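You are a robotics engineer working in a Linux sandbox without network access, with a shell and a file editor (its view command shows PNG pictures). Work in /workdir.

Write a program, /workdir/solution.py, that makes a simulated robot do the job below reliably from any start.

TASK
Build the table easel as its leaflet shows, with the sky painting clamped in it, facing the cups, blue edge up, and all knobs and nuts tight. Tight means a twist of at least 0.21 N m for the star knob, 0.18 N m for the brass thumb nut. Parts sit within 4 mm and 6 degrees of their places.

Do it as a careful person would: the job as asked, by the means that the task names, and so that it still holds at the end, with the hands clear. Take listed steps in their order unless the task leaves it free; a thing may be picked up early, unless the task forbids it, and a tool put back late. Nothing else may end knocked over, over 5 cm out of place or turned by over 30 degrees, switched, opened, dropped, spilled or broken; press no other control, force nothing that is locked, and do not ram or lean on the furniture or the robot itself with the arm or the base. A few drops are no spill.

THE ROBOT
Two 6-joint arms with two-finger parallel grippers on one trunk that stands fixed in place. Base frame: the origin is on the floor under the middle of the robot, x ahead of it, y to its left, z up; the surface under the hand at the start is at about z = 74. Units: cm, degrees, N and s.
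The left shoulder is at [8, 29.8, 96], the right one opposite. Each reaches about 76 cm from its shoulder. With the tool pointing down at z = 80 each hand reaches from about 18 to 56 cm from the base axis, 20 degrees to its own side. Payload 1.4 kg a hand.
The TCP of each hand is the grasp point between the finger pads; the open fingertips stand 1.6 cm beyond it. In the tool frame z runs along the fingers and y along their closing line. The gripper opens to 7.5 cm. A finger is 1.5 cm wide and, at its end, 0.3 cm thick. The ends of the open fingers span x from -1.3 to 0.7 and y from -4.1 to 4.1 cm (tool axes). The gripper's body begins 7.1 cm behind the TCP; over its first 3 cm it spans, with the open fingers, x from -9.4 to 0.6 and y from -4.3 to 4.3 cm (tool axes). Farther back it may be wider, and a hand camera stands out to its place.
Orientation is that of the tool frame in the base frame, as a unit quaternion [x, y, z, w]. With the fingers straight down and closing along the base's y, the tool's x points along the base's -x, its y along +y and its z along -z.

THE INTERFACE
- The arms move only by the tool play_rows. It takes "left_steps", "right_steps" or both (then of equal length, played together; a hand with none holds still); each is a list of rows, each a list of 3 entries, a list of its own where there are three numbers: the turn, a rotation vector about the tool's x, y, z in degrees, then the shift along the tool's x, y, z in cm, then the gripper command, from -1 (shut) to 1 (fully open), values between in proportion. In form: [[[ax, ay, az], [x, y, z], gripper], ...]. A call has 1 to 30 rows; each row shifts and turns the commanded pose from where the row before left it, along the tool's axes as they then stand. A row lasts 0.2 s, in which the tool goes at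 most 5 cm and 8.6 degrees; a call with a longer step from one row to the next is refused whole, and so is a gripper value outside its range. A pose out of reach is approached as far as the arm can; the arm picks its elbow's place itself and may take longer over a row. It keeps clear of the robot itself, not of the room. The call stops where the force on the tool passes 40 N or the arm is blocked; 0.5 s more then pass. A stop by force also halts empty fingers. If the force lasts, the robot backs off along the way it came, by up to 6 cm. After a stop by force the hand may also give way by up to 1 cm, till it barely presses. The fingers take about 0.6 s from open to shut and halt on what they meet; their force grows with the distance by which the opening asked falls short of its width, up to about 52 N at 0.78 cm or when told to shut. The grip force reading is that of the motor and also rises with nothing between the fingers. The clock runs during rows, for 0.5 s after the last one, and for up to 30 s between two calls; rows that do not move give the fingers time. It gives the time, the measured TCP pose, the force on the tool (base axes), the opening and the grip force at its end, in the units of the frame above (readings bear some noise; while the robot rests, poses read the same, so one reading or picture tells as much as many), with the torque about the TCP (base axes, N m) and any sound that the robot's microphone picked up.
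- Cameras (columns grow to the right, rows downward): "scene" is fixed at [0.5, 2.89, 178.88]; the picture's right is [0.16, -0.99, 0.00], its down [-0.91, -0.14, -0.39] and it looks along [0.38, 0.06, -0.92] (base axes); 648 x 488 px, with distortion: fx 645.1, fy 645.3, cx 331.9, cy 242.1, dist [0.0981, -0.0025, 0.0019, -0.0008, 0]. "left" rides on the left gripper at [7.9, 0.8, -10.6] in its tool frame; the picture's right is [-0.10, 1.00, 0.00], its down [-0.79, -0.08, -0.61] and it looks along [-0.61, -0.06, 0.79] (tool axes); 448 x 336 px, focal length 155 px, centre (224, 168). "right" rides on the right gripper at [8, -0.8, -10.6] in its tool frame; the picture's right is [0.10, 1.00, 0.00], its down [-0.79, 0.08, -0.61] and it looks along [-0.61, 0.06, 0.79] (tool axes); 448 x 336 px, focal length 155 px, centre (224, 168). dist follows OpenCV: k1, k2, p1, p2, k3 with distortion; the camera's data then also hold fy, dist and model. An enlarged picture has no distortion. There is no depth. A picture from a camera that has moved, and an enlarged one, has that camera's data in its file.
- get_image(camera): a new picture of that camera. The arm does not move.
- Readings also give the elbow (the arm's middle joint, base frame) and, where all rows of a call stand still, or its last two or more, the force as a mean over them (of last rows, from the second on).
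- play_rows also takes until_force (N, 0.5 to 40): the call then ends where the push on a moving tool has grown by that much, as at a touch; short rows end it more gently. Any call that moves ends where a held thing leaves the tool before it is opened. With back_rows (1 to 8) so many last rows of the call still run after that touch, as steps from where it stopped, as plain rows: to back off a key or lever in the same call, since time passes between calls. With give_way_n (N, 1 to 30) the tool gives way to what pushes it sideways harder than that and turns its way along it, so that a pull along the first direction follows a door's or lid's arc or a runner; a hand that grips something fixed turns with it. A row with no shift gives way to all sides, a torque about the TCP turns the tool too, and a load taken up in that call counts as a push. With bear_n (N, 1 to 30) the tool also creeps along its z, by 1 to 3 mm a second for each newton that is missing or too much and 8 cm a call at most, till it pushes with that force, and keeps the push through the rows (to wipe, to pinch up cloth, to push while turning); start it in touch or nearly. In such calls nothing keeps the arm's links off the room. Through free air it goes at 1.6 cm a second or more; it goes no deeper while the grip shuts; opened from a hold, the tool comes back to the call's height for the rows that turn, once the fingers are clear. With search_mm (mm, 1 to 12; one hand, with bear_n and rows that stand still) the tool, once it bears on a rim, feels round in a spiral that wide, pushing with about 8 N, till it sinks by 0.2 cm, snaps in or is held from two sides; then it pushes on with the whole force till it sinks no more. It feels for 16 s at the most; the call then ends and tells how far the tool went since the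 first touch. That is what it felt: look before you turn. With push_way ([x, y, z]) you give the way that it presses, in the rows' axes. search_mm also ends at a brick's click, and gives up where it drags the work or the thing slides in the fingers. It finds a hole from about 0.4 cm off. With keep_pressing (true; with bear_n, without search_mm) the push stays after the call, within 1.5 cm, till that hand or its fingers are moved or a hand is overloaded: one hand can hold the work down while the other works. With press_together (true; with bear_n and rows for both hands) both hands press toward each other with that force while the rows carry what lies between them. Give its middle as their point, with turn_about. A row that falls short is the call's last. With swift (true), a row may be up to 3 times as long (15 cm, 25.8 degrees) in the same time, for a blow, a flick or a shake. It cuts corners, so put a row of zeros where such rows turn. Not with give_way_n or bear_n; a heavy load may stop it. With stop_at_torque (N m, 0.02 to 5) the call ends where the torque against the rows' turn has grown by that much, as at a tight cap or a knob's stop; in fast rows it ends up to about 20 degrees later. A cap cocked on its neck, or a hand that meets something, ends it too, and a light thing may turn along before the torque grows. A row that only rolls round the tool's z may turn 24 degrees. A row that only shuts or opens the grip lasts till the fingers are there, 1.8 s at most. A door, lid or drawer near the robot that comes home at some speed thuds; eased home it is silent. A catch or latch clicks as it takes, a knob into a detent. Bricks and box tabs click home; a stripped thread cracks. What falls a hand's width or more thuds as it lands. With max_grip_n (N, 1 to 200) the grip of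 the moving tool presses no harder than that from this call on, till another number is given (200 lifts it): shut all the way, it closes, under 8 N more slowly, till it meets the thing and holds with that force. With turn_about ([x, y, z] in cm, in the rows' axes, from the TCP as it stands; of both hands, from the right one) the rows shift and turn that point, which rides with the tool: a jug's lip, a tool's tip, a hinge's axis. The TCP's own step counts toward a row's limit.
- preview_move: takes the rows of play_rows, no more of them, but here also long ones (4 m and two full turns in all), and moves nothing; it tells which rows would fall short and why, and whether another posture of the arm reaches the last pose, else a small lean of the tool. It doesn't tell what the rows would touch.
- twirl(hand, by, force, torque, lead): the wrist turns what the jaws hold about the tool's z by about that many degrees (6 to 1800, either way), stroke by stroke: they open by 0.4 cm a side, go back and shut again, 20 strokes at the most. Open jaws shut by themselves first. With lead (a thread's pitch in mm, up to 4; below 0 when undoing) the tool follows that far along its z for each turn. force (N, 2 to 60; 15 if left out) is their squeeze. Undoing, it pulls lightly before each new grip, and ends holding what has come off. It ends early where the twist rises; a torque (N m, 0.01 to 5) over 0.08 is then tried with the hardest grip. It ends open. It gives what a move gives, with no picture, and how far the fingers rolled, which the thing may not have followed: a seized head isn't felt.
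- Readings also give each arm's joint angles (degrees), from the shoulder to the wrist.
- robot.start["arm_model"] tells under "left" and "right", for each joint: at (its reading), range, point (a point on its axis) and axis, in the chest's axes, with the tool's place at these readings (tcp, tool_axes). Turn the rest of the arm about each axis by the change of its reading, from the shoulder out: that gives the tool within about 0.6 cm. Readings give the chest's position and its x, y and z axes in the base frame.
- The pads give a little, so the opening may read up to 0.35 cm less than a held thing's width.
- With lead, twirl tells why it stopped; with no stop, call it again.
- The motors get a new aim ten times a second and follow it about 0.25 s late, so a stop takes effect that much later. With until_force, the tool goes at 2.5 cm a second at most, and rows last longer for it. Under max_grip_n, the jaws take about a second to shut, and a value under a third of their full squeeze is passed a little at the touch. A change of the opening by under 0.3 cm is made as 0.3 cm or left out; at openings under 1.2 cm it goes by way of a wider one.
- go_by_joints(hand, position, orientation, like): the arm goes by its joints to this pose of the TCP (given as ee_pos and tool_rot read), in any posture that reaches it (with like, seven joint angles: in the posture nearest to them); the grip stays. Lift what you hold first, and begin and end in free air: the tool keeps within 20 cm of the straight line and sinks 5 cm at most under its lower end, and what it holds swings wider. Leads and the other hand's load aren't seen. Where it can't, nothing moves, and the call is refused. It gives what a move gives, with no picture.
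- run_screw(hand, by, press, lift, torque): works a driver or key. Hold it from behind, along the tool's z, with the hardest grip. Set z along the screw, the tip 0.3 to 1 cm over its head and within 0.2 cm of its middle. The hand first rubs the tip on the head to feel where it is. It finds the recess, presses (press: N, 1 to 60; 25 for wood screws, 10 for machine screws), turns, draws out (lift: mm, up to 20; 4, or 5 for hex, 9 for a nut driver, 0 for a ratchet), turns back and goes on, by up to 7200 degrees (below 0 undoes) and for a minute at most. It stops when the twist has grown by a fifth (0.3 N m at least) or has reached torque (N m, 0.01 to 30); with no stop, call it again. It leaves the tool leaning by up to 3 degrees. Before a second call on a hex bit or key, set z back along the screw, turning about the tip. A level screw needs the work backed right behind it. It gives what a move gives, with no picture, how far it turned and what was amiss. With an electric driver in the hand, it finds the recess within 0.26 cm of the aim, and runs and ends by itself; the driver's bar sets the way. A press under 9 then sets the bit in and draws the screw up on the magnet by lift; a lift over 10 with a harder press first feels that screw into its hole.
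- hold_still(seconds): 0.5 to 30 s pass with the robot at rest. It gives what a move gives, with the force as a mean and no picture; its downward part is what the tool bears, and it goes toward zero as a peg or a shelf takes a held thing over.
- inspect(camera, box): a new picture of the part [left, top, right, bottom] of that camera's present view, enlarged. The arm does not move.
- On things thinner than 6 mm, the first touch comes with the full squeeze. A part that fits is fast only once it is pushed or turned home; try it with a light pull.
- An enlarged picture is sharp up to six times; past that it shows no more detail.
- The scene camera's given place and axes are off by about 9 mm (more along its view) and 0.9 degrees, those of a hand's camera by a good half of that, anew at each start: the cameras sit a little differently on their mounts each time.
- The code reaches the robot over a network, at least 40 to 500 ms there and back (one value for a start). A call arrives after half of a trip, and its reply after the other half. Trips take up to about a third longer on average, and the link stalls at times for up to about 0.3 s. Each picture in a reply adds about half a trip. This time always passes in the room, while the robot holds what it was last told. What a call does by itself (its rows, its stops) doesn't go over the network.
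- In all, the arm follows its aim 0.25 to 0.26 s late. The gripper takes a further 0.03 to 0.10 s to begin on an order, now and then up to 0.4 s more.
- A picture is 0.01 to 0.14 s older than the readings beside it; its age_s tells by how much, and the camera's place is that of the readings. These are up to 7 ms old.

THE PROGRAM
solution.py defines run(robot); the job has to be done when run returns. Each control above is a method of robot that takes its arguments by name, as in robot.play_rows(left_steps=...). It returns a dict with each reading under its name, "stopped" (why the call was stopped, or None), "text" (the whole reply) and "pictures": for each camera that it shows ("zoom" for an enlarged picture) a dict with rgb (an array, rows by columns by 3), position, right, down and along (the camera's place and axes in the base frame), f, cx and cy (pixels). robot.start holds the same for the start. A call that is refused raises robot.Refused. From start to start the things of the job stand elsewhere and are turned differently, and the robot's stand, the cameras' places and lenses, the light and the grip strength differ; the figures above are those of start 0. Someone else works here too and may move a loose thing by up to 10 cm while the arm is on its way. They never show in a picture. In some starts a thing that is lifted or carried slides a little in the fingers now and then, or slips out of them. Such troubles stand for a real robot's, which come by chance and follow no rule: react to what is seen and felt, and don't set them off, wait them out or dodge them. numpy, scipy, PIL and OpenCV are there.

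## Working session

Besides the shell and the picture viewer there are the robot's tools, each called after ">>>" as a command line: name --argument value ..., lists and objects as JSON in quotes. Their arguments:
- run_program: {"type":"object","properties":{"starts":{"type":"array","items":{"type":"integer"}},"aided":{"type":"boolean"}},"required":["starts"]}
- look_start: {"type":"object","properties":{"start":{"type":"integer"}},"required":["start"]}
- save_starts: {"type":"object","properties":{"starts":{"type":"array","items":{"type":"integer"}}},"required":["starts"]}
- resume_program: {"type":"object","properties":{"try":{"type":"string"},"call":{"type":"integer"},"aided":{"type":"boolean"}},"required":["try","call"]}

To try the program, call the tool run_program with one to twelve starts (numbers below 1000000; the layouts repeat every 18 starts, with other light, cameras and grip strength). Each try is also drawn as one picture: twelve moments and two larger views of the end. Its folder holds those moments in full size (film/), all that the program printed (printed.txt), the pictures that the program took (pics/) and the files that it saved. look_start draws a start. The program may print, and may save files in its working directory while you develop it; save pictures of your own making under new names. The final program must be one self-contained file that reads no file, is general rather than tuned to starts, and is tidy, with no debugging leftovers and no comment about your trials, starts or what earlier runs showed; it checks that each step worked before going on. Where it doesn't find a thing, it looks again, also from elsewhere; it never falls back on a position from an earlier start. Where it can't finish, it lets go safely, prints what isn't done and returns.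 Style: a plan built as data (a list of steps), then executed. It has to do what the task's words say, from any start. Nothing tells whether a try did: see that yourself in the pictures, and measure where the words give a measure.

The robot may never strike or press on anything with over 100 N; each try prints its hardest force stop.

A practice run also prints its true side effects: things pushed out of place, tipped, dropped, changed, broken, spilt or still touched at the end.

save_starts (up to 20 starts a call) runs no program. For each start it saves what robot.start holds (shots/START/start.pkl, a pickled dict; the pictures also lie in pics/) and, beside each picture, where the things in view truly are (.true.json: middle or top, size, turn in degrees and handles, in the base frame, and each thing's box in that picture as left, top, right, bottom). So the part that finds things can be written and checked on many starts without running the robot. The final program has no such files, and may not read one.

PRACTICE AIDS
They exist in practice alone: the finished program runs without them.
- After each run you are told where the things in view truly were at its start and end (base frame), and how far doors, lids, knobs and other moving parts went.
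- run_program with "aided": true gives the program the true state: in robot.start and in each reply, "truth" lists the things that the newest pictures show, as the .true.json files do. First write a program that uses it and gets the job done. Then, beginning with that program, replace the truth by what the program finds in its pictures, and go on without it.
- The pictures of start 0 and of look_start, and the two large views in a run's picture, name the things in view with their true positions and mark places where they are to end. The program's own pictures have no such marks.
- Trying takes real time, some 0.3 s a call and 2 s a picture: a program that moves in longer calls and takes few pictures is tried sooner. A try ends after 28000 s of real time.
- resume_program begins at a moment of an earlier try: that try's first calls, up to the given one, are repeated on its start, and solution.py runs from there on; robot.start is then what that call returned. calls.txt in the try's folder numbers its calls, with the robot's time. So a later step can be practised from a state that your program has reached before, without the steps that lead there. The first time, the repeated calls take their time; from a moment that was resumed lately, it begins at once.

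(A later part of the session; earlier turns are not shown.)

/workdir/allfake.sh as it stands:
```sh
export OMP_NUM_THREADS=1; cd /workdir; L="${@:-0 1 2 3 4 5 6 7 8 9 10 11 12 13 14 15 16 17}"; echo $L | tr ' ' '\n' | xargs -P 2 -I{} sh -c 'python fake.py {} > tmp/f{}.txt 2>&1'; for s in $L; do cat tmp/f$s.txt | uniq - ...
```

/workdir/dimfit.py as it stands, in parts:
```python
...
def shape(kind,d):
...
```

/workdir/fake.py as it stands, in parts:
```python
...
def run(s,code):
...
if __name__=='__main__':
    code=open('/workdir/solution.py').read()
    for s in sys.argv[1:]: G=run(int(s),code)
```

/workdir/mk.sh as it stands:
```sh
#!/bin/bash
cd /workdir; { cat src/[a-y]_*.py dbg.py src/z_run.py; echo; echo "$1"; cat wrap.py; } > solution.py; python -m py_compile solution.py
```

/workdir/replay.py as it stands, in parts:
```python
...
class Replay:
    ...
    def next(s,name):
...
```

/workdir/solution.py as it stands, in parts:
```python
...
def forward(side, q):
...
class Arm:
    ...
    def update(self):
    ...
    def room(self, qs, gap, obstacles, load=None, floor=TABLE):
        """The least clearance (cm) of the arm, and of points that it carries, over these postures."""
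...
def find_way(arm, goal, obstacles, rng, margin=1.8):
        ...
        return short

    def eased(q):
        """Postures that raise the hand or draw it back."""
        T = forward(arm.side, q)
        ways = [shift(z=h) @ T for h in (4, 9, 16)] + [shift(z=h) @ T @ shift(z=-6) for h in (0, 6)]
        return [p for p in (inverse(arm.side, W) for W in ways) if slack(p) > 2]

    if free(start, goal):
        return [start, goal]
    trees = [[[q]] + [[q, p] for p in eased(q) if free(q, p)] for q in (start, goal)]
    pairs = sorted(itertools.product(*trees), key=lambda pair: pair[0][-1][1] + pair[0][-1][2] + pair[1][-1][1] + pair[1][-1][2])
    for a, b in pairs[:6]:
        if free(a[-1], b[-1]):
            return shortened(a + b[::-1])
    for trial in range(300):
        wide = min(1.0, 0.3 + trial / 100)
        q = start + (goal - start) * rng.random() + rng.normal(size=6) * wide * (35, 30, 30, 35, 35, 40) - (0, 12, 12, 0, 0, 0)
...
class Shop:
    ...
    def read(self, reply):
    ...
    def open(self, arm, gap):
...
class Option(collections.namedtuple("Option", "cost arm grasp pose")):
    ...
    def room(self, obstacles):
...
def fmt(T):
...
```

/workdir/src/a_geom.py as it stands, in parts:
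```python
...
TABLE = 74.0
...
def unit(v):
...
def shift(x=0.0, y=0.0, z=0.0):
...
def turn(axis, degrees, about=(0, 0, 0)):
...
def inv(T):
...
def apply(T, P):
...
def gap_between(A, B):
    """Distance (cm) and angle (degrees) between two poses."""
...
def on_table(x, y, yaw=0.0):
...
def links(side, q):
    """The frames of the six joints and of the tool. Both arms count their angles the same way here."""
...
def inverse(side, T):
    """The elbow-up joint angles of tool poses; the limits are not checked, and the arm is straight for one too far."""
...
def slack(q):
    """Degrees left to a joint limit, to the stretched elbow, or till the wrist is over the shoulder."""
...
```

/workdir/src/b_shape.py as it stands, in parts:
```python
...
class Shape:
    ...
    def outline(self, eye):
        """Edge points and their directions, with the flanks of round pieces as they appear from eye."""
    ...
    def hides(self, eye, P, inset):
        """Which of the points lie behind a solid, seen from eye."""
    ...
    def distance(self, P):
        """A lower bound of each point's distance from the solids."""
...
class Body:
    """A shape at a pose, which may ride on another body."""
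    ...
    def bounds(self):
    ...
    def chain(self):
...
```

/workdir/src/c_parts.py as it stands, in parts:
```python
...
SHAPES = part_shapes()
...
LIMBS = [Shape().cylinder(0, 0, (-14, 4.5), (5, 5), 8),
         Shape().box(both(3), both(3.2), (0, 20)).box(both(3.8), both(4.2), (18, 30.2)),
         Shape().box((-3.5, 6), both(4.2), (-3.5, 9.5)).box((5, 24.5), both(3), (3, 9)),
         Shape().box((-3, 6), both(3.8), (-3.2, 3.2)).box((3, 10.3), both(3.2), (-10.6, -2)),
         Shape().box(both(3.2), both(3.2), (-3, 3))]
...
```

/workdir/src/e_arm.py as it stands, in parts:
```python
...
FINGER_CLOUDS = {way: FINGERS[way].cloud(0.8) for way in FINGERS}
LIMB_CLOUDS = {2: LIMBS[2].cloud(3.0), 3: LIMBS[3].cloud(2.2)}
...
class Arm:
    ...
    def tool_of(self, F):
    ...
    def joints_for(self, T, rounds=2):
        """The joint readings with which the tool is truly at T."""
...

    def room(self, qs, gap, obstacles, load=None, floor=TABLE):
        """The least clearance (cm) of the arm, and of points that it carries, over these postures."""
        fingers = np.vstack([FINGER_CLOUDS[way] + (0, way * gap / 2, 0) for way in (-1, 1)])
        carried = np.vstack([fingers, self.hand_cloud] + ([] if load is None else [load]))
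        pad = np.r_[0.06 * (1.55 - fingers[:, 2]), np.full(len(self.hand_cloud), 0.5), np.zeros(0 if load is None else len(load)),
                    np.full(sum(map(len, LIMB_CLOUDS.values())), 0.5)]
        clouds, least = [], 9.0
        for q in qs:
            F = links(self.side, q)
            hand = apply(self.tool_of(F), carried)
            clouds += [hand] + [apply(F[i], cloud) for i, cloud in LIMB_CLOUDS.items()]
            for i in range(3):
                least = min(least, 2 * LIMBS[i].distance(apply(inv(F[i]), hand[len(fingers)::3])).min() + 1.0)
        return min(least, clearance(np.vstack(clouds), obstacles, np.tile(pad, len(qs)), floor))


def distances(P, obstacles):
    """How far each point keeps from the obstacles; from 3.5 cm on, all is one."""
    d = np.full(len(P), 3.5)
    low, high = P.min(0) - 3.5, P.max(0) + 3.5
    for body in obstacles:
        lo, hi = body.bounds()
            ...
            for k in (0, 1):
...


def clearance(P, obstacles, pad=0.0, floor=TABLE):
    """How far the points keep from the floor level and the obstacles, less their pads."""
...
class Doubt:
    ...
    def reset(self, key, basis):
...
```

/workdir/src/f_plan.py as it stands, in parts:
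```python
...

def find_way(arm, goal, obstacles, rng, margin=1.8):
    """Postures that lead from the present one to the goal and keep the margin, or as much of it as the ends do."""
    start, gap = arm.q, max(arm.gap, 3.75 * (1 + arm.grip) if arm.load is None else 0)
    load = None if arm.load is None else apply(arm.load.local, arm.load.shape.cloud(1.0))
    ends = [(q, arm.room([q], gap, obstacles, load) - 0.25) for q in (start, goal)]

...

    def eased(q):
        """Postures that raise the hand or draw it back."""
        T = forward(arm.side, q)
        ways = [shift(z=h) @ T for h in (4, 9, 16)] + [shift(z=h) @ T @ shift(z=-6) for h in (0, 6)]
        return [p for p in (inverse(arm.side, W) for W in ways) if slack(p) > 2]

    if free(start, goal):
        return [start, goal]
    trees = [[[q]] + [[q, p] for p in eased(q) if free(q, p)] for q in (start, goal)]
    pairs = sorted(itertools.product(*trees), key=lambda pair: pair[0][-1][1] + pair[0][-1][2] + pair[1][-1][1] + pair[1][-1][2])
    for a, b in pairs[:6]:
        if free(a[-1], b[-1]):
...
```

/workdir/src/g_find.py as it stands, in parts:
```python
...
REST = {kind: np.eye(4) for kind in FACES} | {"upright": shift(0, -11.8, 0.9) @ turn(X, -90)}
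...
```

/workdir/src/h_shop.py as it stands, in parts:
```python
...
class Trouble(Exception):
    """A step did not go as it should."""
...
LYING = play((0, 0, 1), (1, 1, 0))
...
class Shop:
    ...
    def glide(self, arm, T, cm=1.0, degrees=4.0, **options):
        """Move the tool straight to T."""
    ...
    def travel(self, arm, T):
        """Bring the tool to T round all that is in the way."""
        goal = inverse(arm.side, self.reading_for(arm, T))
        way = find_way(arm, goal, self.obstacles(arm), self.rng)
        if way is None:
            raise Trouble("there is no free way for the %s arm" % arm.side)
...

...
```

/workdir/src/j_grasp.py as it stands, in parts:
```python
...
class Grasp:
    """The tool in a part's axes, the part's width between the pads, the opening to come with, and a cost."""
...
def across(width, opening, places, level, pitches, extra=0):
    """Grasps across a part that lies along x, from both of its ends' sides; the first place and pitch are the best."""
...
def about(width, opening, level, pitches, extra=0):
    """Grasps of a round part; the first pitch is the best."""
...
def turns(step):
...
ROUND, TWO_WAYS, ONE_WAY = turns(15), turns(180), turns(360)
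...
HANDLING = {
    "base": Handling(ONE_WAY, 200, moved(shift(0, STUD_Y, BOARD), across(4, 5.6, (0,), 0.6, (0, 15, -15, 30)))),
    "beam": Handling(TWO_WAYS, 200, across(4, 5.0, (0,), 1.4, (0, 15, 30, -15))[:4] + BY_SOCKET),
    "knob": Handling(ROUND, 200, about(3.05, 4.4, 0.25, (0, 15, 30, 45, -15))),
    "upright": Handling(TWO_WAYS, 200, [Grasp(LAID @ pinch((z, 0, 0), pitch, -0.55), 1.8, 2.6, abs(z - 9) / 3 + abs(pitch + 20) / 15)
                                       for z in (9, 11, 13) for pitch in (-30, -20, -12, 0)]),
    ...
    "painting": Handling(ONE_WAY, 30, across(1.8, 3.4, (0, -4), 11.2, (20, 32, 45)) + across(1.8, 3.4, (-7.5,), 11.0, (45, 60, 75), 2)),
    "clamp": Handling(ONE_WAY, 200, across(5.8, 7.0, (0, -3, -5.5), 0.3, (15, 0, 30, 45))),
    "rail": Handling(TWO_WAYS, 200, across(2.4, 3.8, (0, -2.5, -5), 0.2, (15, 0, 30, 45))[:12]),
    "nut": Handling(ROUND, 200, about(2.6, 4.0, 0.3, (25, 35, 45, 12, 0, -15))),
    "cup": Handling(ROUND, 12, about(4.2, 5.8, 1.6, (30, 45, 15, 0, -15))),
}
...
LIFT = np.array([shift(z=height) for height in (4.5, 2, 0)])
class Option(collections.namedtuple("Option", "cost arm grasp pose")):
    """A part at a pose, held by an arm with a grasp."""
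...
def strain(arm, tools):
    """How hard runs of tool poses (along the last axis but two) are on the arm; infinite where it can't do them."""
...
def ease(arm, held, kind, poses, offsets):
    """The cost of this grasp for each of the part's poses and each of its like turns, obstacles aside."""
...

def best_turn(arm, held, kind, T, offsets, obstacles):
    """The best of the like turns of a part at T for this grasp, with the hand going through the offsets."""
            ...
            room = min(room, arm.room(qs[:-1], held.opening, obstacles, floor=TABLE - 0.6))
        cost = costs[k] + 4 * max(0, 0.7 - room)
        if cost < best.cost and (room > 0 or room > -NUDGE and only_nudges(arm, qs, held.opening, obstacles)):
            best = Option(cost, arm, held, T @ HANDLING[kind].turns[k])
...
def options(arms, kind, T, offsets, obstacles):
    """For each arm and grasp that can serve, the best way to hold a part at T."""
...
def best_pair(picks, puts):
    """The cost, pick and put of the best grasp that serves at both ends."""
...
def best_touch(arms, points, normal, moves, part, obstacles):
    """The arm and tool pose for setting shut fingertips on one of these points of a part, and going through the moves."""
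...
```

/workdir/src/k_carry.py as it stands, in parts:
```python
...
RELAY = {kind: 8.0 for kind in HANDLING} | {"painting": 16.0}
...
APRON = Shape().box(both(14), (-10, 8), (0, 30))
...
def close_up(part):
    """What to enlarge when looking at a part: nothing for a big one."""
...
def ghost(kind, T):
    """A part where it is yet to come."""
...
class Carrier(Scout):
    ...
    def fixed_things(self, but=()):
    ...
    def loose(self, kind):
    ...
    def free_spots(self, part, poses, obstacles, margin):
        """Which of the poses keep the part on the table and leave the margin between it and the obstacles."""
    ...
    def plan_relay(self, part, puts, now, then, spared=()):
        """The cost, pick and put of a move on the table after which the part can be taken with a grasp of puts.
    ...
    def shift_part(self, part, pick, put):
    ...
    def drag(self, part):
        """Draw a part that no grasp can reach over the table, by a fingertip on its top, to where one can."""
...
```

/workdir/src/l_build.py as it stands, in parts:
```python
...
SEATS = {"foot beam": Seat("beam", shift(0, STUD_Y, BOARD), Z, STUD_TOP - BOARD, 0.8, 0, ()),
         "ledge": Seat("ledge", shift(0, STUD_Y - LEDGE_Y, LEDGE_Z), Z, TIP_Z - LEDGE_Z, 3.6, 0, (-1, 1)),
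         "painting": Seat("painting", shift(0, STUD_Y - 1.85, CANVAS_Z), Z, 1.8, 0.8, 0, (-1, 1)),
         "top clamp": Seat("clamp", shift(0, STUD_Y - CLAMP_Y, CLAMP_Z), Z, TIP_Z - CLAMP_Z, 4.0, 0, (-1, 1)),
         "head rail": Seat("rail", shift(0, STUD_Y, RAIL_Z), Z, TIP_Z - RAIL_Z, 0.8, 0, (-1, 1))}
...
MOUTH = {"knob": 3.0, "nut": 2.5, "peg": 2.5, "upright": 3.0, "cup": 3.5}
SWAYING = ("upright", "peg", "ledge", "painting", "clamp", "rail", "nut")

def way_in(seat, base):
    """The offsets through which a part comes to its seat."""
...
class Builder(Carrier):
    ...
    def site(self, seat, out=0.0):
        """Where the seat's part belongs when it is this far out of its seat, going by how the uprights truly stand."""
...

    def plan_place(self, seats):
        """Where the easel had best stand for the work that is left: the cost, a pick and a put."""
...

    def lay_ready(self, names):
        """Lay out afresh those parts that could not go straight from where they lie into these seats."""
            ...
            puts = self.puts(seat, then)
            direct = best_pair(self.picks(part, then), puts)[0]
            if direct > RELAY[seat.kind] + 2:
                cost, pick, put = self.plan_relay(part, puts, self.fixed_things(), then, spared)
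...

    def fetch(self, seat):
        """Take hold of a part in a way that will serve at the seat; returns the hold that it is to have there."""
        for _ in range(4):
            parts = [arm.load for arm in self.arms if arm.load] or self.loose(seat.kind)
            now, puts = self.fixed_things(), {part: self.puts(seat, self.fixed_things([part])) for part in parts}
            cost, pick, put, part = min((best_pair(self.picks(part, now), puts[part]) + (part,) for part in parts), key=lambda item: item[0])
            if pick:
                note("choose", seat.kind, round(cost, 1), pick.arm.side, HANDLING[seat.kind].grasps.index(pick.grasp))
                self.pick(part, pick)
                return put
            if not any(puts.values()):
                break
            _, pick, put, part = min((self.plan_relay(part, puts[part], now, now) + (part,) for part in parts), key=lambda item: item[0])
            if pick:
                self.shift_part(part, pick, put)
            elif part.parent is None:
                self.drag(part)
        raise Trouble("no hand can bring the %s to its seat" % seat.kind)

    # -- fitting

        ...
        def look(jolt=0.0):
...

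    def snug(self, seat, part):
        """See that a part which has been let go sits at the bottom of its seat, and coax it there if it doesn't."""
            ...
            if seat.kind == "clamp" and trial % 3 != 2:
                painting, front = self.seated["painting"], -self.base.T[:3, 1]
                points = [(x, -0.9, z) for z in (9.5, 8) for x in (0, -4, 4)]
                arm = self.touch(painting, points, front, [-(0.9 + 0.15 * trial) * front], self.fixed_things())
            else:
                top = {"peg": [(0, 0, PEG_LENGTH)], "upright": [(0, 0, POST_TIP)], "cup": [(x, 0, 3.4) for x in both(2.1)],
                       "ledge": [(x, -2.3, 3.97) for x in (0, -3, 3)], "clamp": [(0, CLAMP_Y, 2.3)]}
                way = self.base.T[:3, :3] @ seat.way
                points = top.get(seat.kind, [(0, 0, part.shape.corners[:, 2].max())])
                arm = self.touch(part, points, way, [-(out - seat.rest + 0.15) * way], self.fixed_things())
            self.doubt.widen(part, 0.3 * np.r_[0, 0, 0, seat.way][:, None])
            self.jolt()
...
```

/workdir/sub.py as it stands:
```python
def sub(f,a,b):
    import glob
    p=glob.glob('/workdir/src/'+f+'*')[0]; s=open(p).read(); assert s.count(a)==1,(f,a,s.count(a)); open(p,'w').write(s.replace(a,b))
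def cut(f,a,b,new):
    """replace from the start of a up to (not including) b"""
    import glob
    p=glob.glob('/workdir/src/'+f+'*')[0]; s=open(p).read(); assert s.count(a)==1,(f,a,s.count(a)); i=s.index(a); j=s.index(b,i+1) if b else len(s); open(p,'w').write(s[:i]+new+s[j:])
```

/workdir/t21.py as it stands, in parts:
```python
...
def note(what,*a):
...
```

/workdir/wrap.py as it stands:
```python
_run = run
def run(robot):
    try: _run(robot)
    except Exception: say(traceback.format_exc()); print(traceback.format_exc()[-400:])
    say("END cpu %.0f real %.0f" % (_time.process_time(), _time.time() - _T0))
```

```bash
cd /workdir; cat > t28.py <<'E'
import sys,os
import fake
code=open('/workdir/solution.py').read().replace('''    if free(start, goal):
        return [start, goal]''','''    global LAST; LAST=(arm,start,goal,obstacles,ends,free,eased,gap,load)
    if free(start, goal):
        return [start, goal]''')
G=fake.run(int(sys.argv[1]),code); globals().update({k:v for k,v in G.items() if not k.startswith('__')})
arm,start,goal,obstacles,ends,free,eased,gap,load=LAST
print(start.round(),goal.round(),[e[1] for e in ends],fmt(forward(arm.side,goal)))
for q in (start,goal):
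    print([(free(q,p),round(float(arm.room([p],gap,obstacles,load)),1)) for p in eased(q)])
print([(b.kind,round(float(arm.room([goal],gap,[b],load,floor=0)),1)) for b in obstacles if arm.room([goal],gap,[b],load,floor=0)<2.5], arm.room([goal],gap,[],load,floor=0))
E
K='choose peg|TROU' python t28.py 1 | cut -c1-220
```

```text
Not done: ('mount', 'left peg') there is no free way for the left arm
== 1 24s sim 628 pics 127 calls 220
 539 #197 choose peg 2.2 left 0
 605 #213 choose peg 3.7 left 0
 628 #220 TROUBLE mount there is no free way for the left arm
 628 #220 choose peg 2.9 left 0
 628 #220 TROUBLE mount there is no free way for the left arm
 628 #220 choose peg 2.9 left 0
 628 #220 TROUBLE mount there is no free way for the left arm
 628 #220 choose peg 2.9 left 0
 628 #220 TROUBLE mount there is no free way for the left arm
 628 #220 choose peg 2.9 left 0
 628 #220 TROUBLE mount there is no free way for the left arm
[  1.  57.  65.  58. -30.  89.] [-47.  16. 154. -36.  46.  18.] [2.731, 0.9499999999999944] [35.21 14.89 81.42] [  9.1 119.2  15.7]
[(True, 3.0), (True, 3.0), (True, 3.0), (True, 3.0)]
[(False, 1.2), (False, 1.2), (False, 1.2), (False, -2.8), (False, 0.8)]
[('beam', 1.2), ('upright', 1.2), ('robot', 2.3)] 2.981
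```

```bash
cd /workdir; cat > e3.py <<'E'
exec(open('sub.py').read())
# --- hand cloud
cut('e_','    def room(self, qs','def distances(','''    def outline(self, gap):
        """Points on the hand in the tool's axes, and the room that each of them wants."""
        fingers = np.vstack([FINGER_CLOUDS[way] + (0, way * gap / 2, 0) for way in (-1, 1)])
        return np.vstack([fingers, self.hand_cloud]), np.r_[0.06 * (1.55 - fingers[:, 2]), np.full(len(self.hand_cloud), 0.5)]

    def room(self, qs, gap, obstacles, load=np.zeros((0, 3)), floor=TABLE):
        """The least clearance (cm) of the arm, and of points that it carries, over these postures."""
        points, pad = self.outline(gap)
        pad = np.r_[pad, np.zeros(len(load)), np.full(sum(map(len, LIMB_CLOUDS.values())), 0.5)]
        clouds, least = [], 9.0
        for q in qs:
            F = links(self.side, q)
            hand = apply(self.tool_of(F), np.vstack([points, load]))
            clouds += [hand] + [apply(F[i], cloud) for i, cloud in LIMB_CLOUDS.items()]
            for i in range(3):
                least = min(least, 2 * LIMBS[i].distance(apply(inv(F[i]), hand[len(points) - len(self.hand_cloud)::3])).min() + 1.0)
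        return min(least, clearance(np.vstack(clouds), obstacles, np.tile(pad, len(qs)), floor))


''')
sub('f_','load = None if arm.load is None else','load = np.zeros((0, 3)) if arm.load is None else')
sub('f_','rng, margin=1.8):','rng, margin):')
cut('f_','    def eased(q):','    if free(start, goal):','''    def eased(q):
        """Postures that raise the hand or draw it back, and from which the way to q is free."""
        T = forward(arm.side, q)
        plain = [shift(z=h) @ T for h in (4, 9, 16)] + [shift(z=h) @ T @ shift(z=-6) for h in (0, 6)]
        for ways in (plain, [shift(*rng.uniform((-6, -6, 0), (6, 6, 12))) @ T for _ in range(25)]):
            found = [p for p in inverse(arm.side, np.array(ways)) if slack(p) > 2 and free(q, p)]
            if found:
                break
        return found[:5]

''')
sub('f_','[[q, p] for p in eased(q) if free(q, p)]','[[q, p] for p in eased(q)]')
sub('h_','''        way = find_way(arm, goal, self.obstacles(arm), self.rng)
''','''        way = next(filter(None, (find_way(arm, goal, self.obstacles(arm), self.rng, margin) for margin in (1.8, 1.1))), None)
''')
# --- grasps
sub('j_','across(2.4, 3.8, (0, -2.5, -5), 0.2, (15, 0, 30, 45))[:12]','across(2.4, 3.8, (0, -2.5, 2.5, -5, 5), 0.2, (15, 0, 30, 45))[:20]')
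sub('j_','across(5.8, 7.0, (0, -3, -5.5), 0.3, (15, 0, 30, 45))','across(5.8, 7.0, (0, -3, -5.5, 3), 0.3, (15, 0, 30, 45))')
sub('j_','about(4.2, 5.8, 1.6, (30, 45, 15, 0, -15))','about(4.2, 5.8, 1.6, (30, 42, 50, 15, 0, -15, -30))')
# --- line of sight
sub('j_','''def best_turn(''','''def screened(arm, tool, point, obstacles):
    """Whether a part hides the point from the hand's camera."""
    eye = (tool @ arm.camera.local)[:3, 3]
    near = [body for body in obstacles if body.kind in HANDLING and np.linalg.norm(body.T[:3, 3] - eye) < 30]
    return any(body.shape.hides(apply(inv(body.T), eye), apply(inv(body.T), [point]), -0.3)[0] for body in near)


def best_turn(''')
sub('j_','''        cost = costs[k] + 4 * max(0, 0.7 - room)
''','''        tool = offsets[-2] @ T @ HANDLING[kind].turns[k] @ held.pose
        cost = costs[k] + 4 * max(0, 0.7 - room) + 6 * (len(costs) > 2 and screened(arm, tool, apply(offsets[0] @ T, (0, 0, 0)) - np.zeros(3), obstacles))
''')
E
echo
```

```text
(no output)
```

```bash
cd /workdir; python - <<'E'
s=open('e3.py').read()
s=s[:s.index('# --- line of sight')]+'''# --- line of sight
sub('j_',"""def best_turn(""",\'\'\'def screened(eye, point, obstacles):
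    """Whether a part hides what lies round the point from the eye."""
    point = point + 1.2 * unit(eye - point)
    near = [body for body in obstacles if body.kind in HANDLING and np.linalg.norm(body.T[:3, 3] - point) < 25]
    return any(body.shape.hides(apply(inv(body.T), eye), apply(inv(body.T), [point]), -0.3)[0] for body in near)


def best_turn(\'\'\')
sub('j_',"""        cost = costs[k] + 4 * max(0, 0.7 - room)
""","""        cost = costs[k] + 4 * max(0, 0.7 - room)
        if cost < best.cost and HANDLING[kind].turns is ROUND:
            eye = (offsets[-2] @ T @ ROUND[k] @ held.pose @ arm.camera.local)[:3, 3]
            cost += 6 * screened(eye, apply(T, (0, 0, SHAPES[kind].corners[:, 2].max())), obstacles)
""")
# --- relays and making way
sub('k_','def plan_relay(self, part, puts, now, then, spared=()):','def plan_relay(self, part, puts, now, then, spared=(), stand=None):')
sub('k_','It is to be out of the way of the spared options.','It is to be out of the way of the spared options, and of the easel where that stands or is to stand.')
sub('k_',"""        if len(order):
            order = order[self.free_spots(part, spots[order], now + then + [Body("room", APRON, self.base.T)], 2.2)]
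""","""        if len(order):
            apron = Body("room", APRON, self.base.T if stand is None else stand)
            order = order[self.free_spots(part, spots[order], list({*now, *then, apron}), 2.2)]
""")
sub('k_',"""    def touch(self, part, points""",\'\'\'    def stow(self, part, spared=(), stand=None):
        """Move a part out of the way, to where it can be picked up again; tells whether that could be done."""
        anyhow = {(arm, held): Option(0.0, arm, held, None) for arm in self.arms for held in HANDLING[part.kind].grasps}
        _, pick, put = self.plan_relay(part, anyhow, self.fixed_things(), self.fixed_things(), spared, stand)
        if pick:
            self.shift_part(part, pick, put)
        return pick is not None

    def make_way(self, part, near, wish):
        """Stow a loose part near the point, without which wish(obstacles) has options; tells whether there was one."""
        others = [thing for thing in self.things if thing.parent is None and thing not in (part, self.base)]
        for other in sorted(others, key=lambda thing: clearance(near[None], [thing], floor=0) + np.linalg.norm(thing.T[:3, 3] - near) / 9)[:6]:
            found = wish(self.fixed_things([part, other]))
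            if found and self.stow(other, [min(found, key=lambda option: option.cost)]):
                return True
        return False

    def touch(self, part, points\'\'\')
cut('k_','    def touch(self, part, points','        note("touch"',\'\'\'    def touch(self, part, option, normal, moves):
        """Set shut fingertips on a part, and move them by the steps given."""
        arm, T = option.arm, option.pose
\'\'\')
sub('k_','self.travel(arm, shift(*ways[0]) @ T)','self.travel(arm, shift(*(3 * normal)) @ T)')
sub('k_',"""        self.glide(arm, shift(*(3 * normal)) @ arm.tool.T)
        return arm
""","""        self.glide(arm, shift(*(3 * normal)) @ arm.tool.T)
""")
cut('k_','    def drag(self, part):',None,\'\'\'    def plan_drag(self, part, others):
        """How a fingertip on its top can draw a part to where it can be picked up: a list of one option, and the move."""
        shoulders = sorted((links(arm.side, arm.q)[0][:3, 3] - part.T[:3, 3] for arm in self.arms), key=np.linalg.norm)
        inward = math.degrees(math.atan2(shoulders[0][1], shoulders[0][0])) if part.T[0, 3] > 40 else 0.0
        top = apply(part.T @ inv(REST[part.kind]), [(0, 0, part.bounds()[1][2] - TABLE - 1.0 * (part.kind == "cup"))])
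        if best_touch(self.arms, top, Z, [-0.35 * Z], None, others):
            for far, aside in itertools.product((3, 4, 5, 6.5, 8), (0, 25, -25, 50, -50)):
                move = far * turn(Z, inward + aside)[:3, 0]
                way = np.array([shift(*(move * s)) @ part.T for s in (0.4, 0.7, 1.0)])
                if self.free_spots(part, way, [body for body in others if body is not self.fixtures[0]], 0.4).all() and any(
                        option.cost < 12 for option in options(self.arms, part.kind, shift(*(-0.15 * move)) @ way[-1], LIFT, others).values()):
                    touch = best_touch(self.arms, top, Z, [-0.35 * Z, move - 0.35 * Z], None, others)
                    if touch:
                        return [touch], move
        return [], None

    def free_up(self, part):
        """Do something for a part that no hand can pick up: move another one aside, or draw it over the table."""
        where = part.T[:3, 3]
        touches, move = self.plan_drag(part, self.fixed_things([part]))
        if touches:
            self.touch(part, touches[0], Z, [-0.35 * Z, move - 0.35 * Z])
            part.local = shift(*move) @ part.local
            self.doubt.reset(part, LYING * (6, 0.8, 0.8))
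            self.look(touches[0].arm, close_up(part), part)
        elif not (self.make_way(part, where, lambda others: self.picks(part, others).values())
                  or self.make_way(part, where, lambda others: self.plan_drag(part, others)[0])):
            raise Trouble("no hand can get at the %s" % part.kind)
\'\'\')
sub('j_','"""The arm and tool pose for setting shut fingertips on one of these points of a part, and going through the moves."""',
        '"""The option for setting shut fingertips on one of these points of a part, and going through the moves."""')
sub('j_','offsets = np.array([shift(*move) for move in moves])','offsets = np.array([shift(*move) for move in [3 * normal] + moves + [moves[-1] + 2 * normal]])')
sub('j_',"""            if arm.room([arm.joints_for(shift(*(0.4 * normal)) @ tools[k])], 0, [part]) > 0:
                return arm, tools[k]
    return None, None
""","""            if part is None or arm.room([arm.joints_for(shift(*(0.4 * normal)) @ tools[k])], 0, [part]) > 0:
                return Option(costs[i, k], arm, FINGERTIP, tools[k])
    return None
""")
sub('j_','TIPS = np.array(','FINGERTIP = Grasp(np.eye(4), 0, 0, 0)\\nTIPS = np.array(')
'''
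open('e3.py','w').write(s)
E
python e3.py; cat > e4.py <<'E'
exec(open('sub.py').read())
cut('l_','    def plan_place(','    def lay_ready(','''    def fitting(self, seats):
        """For each seat, the tool poses of each grasp (in the base's axes) with which the hand has room on the easel."""
        ghosts, fits = [ghost(thing.kind, inv(self.base.T) @ thing.T) for thing in self.things if self.base in thing.chain()], []
        for seat in seats:
            handling, fit = HANDLING[seat.kind], {}
            for held in handling.grasps:
                points, pad = self.arms[0].outline(held.opening)
                runs = way_in(seat, np.eye(4)) @ seat.pose @ handling.turns[:, None] @ held.pose
                fit[held] = runs[[clearance(np.vstack([apply(T, points) for T in run]), ghosts, np.tile(pad, len(run)), -0.6) > 0
                                  for run in runs]][:, [0, -1]]
            fits.append({held: runs for held, runs in fit.items() if len(runs)})
            ghosts.append(ghost(seat.kind, seat.pose))
        return fits

    def plan_place(self, seats):
        """Where the easel had best stand for the work that is left, and the loose parts that are in the way there."""
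        parts = {kind: iter(self.loose(kind)) for kind in HANDLING}
        parts = [next(parts[seat.kind]) for seat in seats]
        picks = [self.picks(part, parts + self.fixtures) for part in parts]
        here, holds = self.base.T, self.picks(self.base, self.fixed_things())
        spots = np.array([on_table(x, y, yaw) for x in range(32, 47, 2) for y in range(-8, 27, 2) for yaw in range(-130, -49, 10)])
        spots = np.r_[[here], spots[self.free_spots(self.base, spots, self.fixtures, 1.5)]]
        crowd = np.array([~self.free_spots(self.base, spots, [part], 1.5) for part in parts]).T & (np.arange(len(spots)) > 0)[:, None]
        moves = 5 + crowd @ [RELAY[part.kind] + 30 * (not found) for part, found in zip(parts, picks)]
        totals = moves + 2 * np.min([np.full(len(spots), np.inf)] + [ease(*key, "base", spots, LIFT)[:, 0] for key in holds], 0)
        totals[0] = moves[0] = 0

        def fetching(seat, key, found, ghosts=()):
            free = key in found and (not ghosts or found[key].room(ghosts) > 0.5)
            handed_over = seat.kind in ("ledge", "upright") and not any(arm is key[0] for arm, _ in found)
            return key[1].cost + min(found[key].cost if free else math.inf, RELAY[seat.kind] + 20 * handed_over)

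        for seat, found, fit in zip(seats, picks, self.fitting(seats)):
            totals += np.min([np.full(len(spots), HOPELESS)] + [fetching(seat, (arm, held), found) + strain(arm, spots[:, None, None] @ runs).min(1)
                                                                for arm in self.arms for held, runs in fit.items()], 0)
        best = (math.inf, here, [])
        for _ in range(15):
            k = totals.argmin()
            if totals[k] > best[0] - 3:
                break
            blockers = list(itertools.compress(parts, crowd[k]))
            others = [part for part in parts if part not in blockers]
            cost = moves[k] + (best_pair(holds, options(self.arms, "base", spots[k], LIFT, others + self.fixtures))[0] if k else 0)
            ghosts = [ghost(thing.kind, spots[k] @ inv(here) @ thing.T) for thing in self.things if self.base in thing.chain()]
            each = []
            for seat, part, found in zip(seats, parts, picks):
                if cost < best[0]:
                    others = [other for other in others if other is not part]
                    puts = options(self.arms, seat.kind, spots[k] @ seat.pose, way_in(seat, spots[k]), others + ghosts + self.fixtures)
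                    each.append(min([HOPELESS] + [put.cost + fetching(seat, key, found, ghosts) for key, put in puts.items()]))
                    cost += each[-1]
                    ghosts.append(ghost(seat.kind, spots[k] @ seat.pose))
            note("place", fmt(spots[k]), round(totals[k], 1), round(cost, 1), np.round(each, 1), [part.kind for part in blockers])
            best = min(best, (cost, spots[k], blockers), key=lambda item: item[0])
            totals[np.r_[k == 0, np.abs(spots[1:] - spots[k])[:, :2].max(1) @ (10, 0, 0, 1) < 3]] = np.inf
        return best[1:]

    def face_easel(self, names):
        """Stand the easel where the hands can get at these seats."""
        stand, blockers = self.plan_place([SEATS[name] for name in names])
        if gap_between(stand, self.base.T) != (0, 0):
            others = [body for body in self.fixed_things(blockers) if self.base not in body.chain()]
            _, pick, put = best_pair(self.picks(self.base, self.fixed_things()), options(self.arms, "base", stand, LIFT, others))
            for part in blockers:
                if not self.stow(part, [pick, put], stand):
                    raise Trouble("the %s can't be moved out of the easel's way" % part.kind)
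            self.shift_part(self.base, pick, put)

''')
sub('l_','gap_between(stand, self.base.T) != (0, 0)','not np.allclose(stand, self.base.T)')
sub('l_','SWAYING = (','HOPELESS = 80.0\nSWAYING = (')
cut('l_','    def fetch(','    # -- fitting','''    def fetch(self, seat):
        """Take hold of a part in a way that will serve at the seat; returns the hold that it is to have there."""
        for _ in range(6):
            parts = [arm.load for arm in self.arms if arm.load] or self.loose(seat.kind)
            now, puts = self.fixed_things(), {part: self.puts(seat, self.fixed_things([part])) for part in parts}
            cost, pick, put, part = min((best_pair(self.picks(part, now), puts[part]) + (part,) for part in parts), key=lambda item: item[0])
            if pick:
                note("choose", seat.kind, round(cost, 1), pick.arm.side, HANDLING[seat.kind].grasps.index(pick.grasp))
                self.pick(part, pick)
                return put
            _, pick, put, part = min((self.plan_relay(part, puts[part], now, now) + (part,) for part in parts), key=lambda item: item[0])
            if pick:
                self.shift_part(part, pick, put)
            elif puts[part] and not self.picks(part, now):
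                self.free_up(part)
            elif not self.make_way(part, self.site(seat)[:3, 3], lambda others: best_pair(self.picks(part, others), self.puts(seat, others))[1:]):
                break
        raise Trouble("no hand can bring the %s to its seat" % seat.kind)

''')
sub('k_','''            found = wish(self.fixed_things([part, other]))
            if found and self.stow(other, [min(found, key=lambda option: option.cost)]):
''','''            found = list(filter(None, wish(self.fixed_things([part, other]))))
            if found and self.stow(other, sorted(found, key=lambda option: option.cost)[:2]):
''')
sub('l_','''                painting, front = self.seated["painting"], -self.base.T[:3, 1]
                points = [(x, -0.9, z) for z in (9.5, 8) for x in (0, -4, 4)]
                arm = self.touch(painting, points, front, [-(0.9 + 0.15 * trial) * front], self.fixed_things())
''','''                points = [(x, -0.9, z) for z in (9.5, 8) for x in (0, -4, 4)]
                arm = self.poke(self.seated["painting"], points, -Y, 0.9 + 0.15 * trial)
''')
sub('l_','''                way = self.base.T[:3, :3] @ seat.way
                points = top.get(seat.kind, [(0, 0, part.shape.corners[:, 2].max())])
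                arm = self.touch(part, points, way, [-(out - seat.rest + 0.15) * way], self.fixed_things())
''','''                arm = self.poke(part, top.get(seat.kind, [(0, 0, part.shape.corners[:, 2].max())]), seat.way, out - seat.rest + 0.15)
''')
sub('l_','''    def snug(self, seat, part):''','''    def poke(self, part, points, side, far):
        """Push a part on the easel at one of these points from the given side of the base; returns the arm that did it."""
        normal = self.base.T[:3, :3] @ side
        touch = best_touch(self.arms, apply(part.T, points), normal, [-far * normal], part, self.fixed_things([part]))
        if touch is None:
            raise Trouble("no finger can get at the %s" % part.kind)
        self.touch(part, touch, normal, [-far * normal])
        return touch.arm

    def snug(self, seat, part):''')
sub('l_','''            direct = best_pair(self.picks(part, then), puts)[0]
''','''            if not self.picks(part, self.fixed_things()):
                self.free_up(part)
            direct = best_pair(self.picks(part, then), puts)[0]
''')
E
python e4.py; ./mk.sh; K='TROUBLE|Error|File|LIMIT|shift|touch' N=16 ./allfake.sh | cut -c1-110
```

```text
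done
== 0 47s sim 1327 pics 269 calls 486
 379 #148 shift base left 0 [36. 14. 74.] [  0.   0. -70.]
 409 #159 shift ledge left 14 [36. 48. 74.] [  0.   0. -30.]
done
== 1 31s sim 1389 pics 281 calls 510
 392 #148 shift clamp right 16 [ 48. -18.  74.] [  -0.   -0. -165.]
 427 #160 shift base right 1 [40.  2. 74.] [  0.   0. -60.]
 460 #171 shift ledge left 7 [51.  9. 74.] [  0.   0. -60.]
 499 #184 shift clamp right 16 [ 48. -21.  74.] [  0.   0. -60.]
done
== 2 37s sim 1247 pics 263 calls 461
 354 #142 shift base left 0 [38. 22. 74.] [  0.   0. -50.]
done
== 3 46s sim 1536 pics 324 calls 565
 202 #78 shift painting right 8 [27. 12. 74.] [  -0.   -0. -105.]
 240 #90 touch knob right [71.55 -6.99 76.4 ] [ 84.6 110.3  53.8] [[-0.0, -0.0, -0.4], [-3.8, -1.4, -0.4]]
 423 #162 shift clamp right 17 [ 39. -12.  74.] [  0.   0. 165.]
 465 #175 shift base left 0 [44. 10. 74.] [  0.   0. -50.]
 501 #187 shift peg left 6 [33.  3. 74.] [ -0.  -0. -90.]
 531 #198 touch nut right [71.08  1.29 76.18] [-112.7   46.7  -27. ] [[-0.0, -0.0, -0.4], [-7.1, -3.6, -0.4]]
 563 #206 shift nut right 2 [54. -6. 74.] [  0.   0. -15.]
 737 #259 shift peg left 6 [33.  3. 74.] [ -0.  -0. -90.]
 940 #318 shift clamp right 17 [ 42. -15.  74.] [  0.   0. -45.]
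Not done: ('face_easel', ['right upright', 'left upright', 'right peg', 'left peg', 'ledge', 'painting', 'top 
== 4 108s sim 422 pics 69 calls 161
  10 #2 shift beam right 6 [ 24. -12.  74.] [  0.   0. -75.]
 422 #161 TROUBLE face_easel the upright can't be moved out of the easel's way
done
== 5 47s sim 1373 pics 278 calls 505
 365 #144 shift base left 1 [36.  6. 74.] [  0.   0. -50.]
 404 #157 shift ledge left 6 [48. 42. 74.] [0. 0. 0.]
 431 #168 shift painting left 13 [54. 36. 74.] [0. 0. 0.]
 765 #267 shift clamp right 1 [ 45. -18.  74.] [  0.   0. -45.]
done
== 6 46s sim 1376 pics 287 calls 512
 353 #142 shift base left 0 [36. 10. 74.] [  0.   0. -50.]
 383 #153 shift ledge left 12 [54. 39. 74.] [  0.   0. -60.]
 414 #164 touch clamp right [58.49 -4.53 77.76] [-140.4   81.   -14.3] [[-0.0, -0.0, -0.4], [-2.7, -1.3, -0.4]
 587 #216 shift peg left 1 [21. -3. 74.] [ 0.  0. 30.]
 802 #276 shift clamp right 19 [ 51. -12.  74.] [  0.   0. -75.]
done
== 7 38s sim 1417 pics 296 calls 520
 357 #143 shift clamp left 0 [30. -6. 74.] [  0.   0. -60.]
 387 #154 shift base left 0 [34. 16. 74.] [  0.   0. -50.]
 415 #165 shift peg right 7 [39. -9. 74.] [0. 0. 0.]
 457 #178 shift peg left 5 [ 27. -15.  74.] [  0.   0. -60.]
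 504 #193 shift ledge left 6 [42. 51. 74.] [  0.   0. -30.]
 539 #205 touch rail right [17.94 -3.37 76.64] [  21.9 -166.6    2.3] [[-0.0, -0.0, -0.4], [4.0, 0.0, -0.4]]
done
== 8 39s sim 1264 pics 275 calls 475
 357 #143 shift base left 0 [42. 16. 74.] [  0.   0. -60.]
 385 #154 shift nut left 2 [51.  0. 74.] [0. 0. 0.]
done
== 9 50s sim 1367 pics 282 calls 509
 373 #147 shift clamp right 16 [ 54. -15.  74.] [ -0.  -0. -90.]
 411 #160 shift base left 1 [40. -4. 74.] [  0.   0. -90.]
 449 #173 shift peg left 7 [48. 15. 74.] [  0.   0. -15.]
done
== 10 43s sim 1352 pics 281 calls 502
 363 #145 shift nut right 0 [51. -9. 74.] [ 0.  0. 30.]
 400 #158 shift base right 0 [38.  4. 74.] [  0.   0. -60.]
 433 #170 shift ledge left 6 [51. 42. 74.] [0. 0. 0.]
done
== 11 52s sim 1500 pics 312 calls 547
 350 #143 shift base left 0 [34.  8. 74.] [  0.   0. -60.]
 378 #154 shift peg left 0 [21.  3. 74.] [ 0.  0. 15.]
 412 #166 shift painting left 5 [51. 45. 74.] [  0.   0. -15.]
 449 #178 touch rail right [ 18.89 -11.61  76.65] [  44.3 -165.2  -12.7] [[-0.0, -0.0, -0.4], [3.6, 1.7, -0.4]
 472 #185 touch nut right [ 23.94 -13.22  76.95] [  68.9 -166.3   -0. ] [[-0.0, -0.0, -0.4], [3.0, 0.0, -0.4]]
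 485 #191 shift cup right 5 [ 45. -27.  74.] [  0.   0. -75.]
 661 #246 shift peg left 5 [27. -6. 74.] [  0.   0. -60.]
 776 #277 shift ledge left 12 [36. 42. 74.] [  0.   0. -45.]
done
== 12 47s sim 1356 pics 289 calls 507
  10 #2 shift beam left 4 [30. 51. 74.] [0. 0. 0.]
 382 #153 shift base left 0 [40. 14. 74.] [  0.   0. -50.]
 412 #164 shift ledge left 6 [45. 48. 74.] [0. 0. 0.]
 440 #175 shift clamp right 0 [ 36. -12.  74.] [  0.   0. -45.]
 481 #189 shift nut left 2 [45. 27. 74.] [  0.   0. -75.]
done
== 13 43s sim 1380 pics 275 calls 505
 366 #146 shift base left 1 [36.  2. 74.] [  0.   0. -60.]
 403 #158 shift ledge left 6 [48. 42. 74.] [0. 0. 0.]
 724 #255 shift clamp right 1 [ 51. -18.  74.] [  0.   0. -15.]
done
== 14 63s sim 1358 pics 270 calls 495
 362 #144 shift rail right 17 [ 24. -21.  74.] [  0.   0. -75.]
 607 #214 shift ledge left 12 [33. 36. 74.] [  -0.   -0. -120.]
1298 #477 TROUBLE mount there is no free way for the left arm
1322 #485 TROUBLE mount there is no free way for the right arm
done
== 15 59s sim 1357 pics 280 calls 502
 387 #149 shift peg left 0 [24. 24. 74.] [  0.   0. -60.]
 426 #162 shift base left 1 [38.  4. 74.] [  0.   0. -80.]
 453 #173 shift ledge left 6 [48. 42. 74.] [0. 0. 0.]
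1306 #486 TROUBLE mount there is no free way for the right arm
done
== 16 45s sim 1409 pics 298 calls 516
 357 #143 shift base left 0 [34. 16. 74.] [  0.   0. -60.]
 385 #154 shift peg left 7 [ 24. -18.  74.] [  0.   0. -75.]
 422 #166 shift ledge left 6 [45. 48. 74.] [0. 0. 0.]
 452 #177 shift nut left 2 [ 36. -18.  74.] [  0.   0. -15.]
 637 #234 shift peg left 6 [ 24. -18.  74.] [  0.   0. -75.]
Not done: ('face_easel', ['right upright', 'left upright', 'right peg', 'left peg', 'ledge', 'painting', 'top 
== 17 141s sim 373 pics 70 calls 150
 199 #78 touch knob right [56.07 -8.65 77.02] [-98.1 127.9 -10.9] [[-0.0, -0.0, -0.4], [-2.8, -1.1, -0.4]]
 373 #150 TROUBLE face_easel the upright can't be moved out of the easel's way
```

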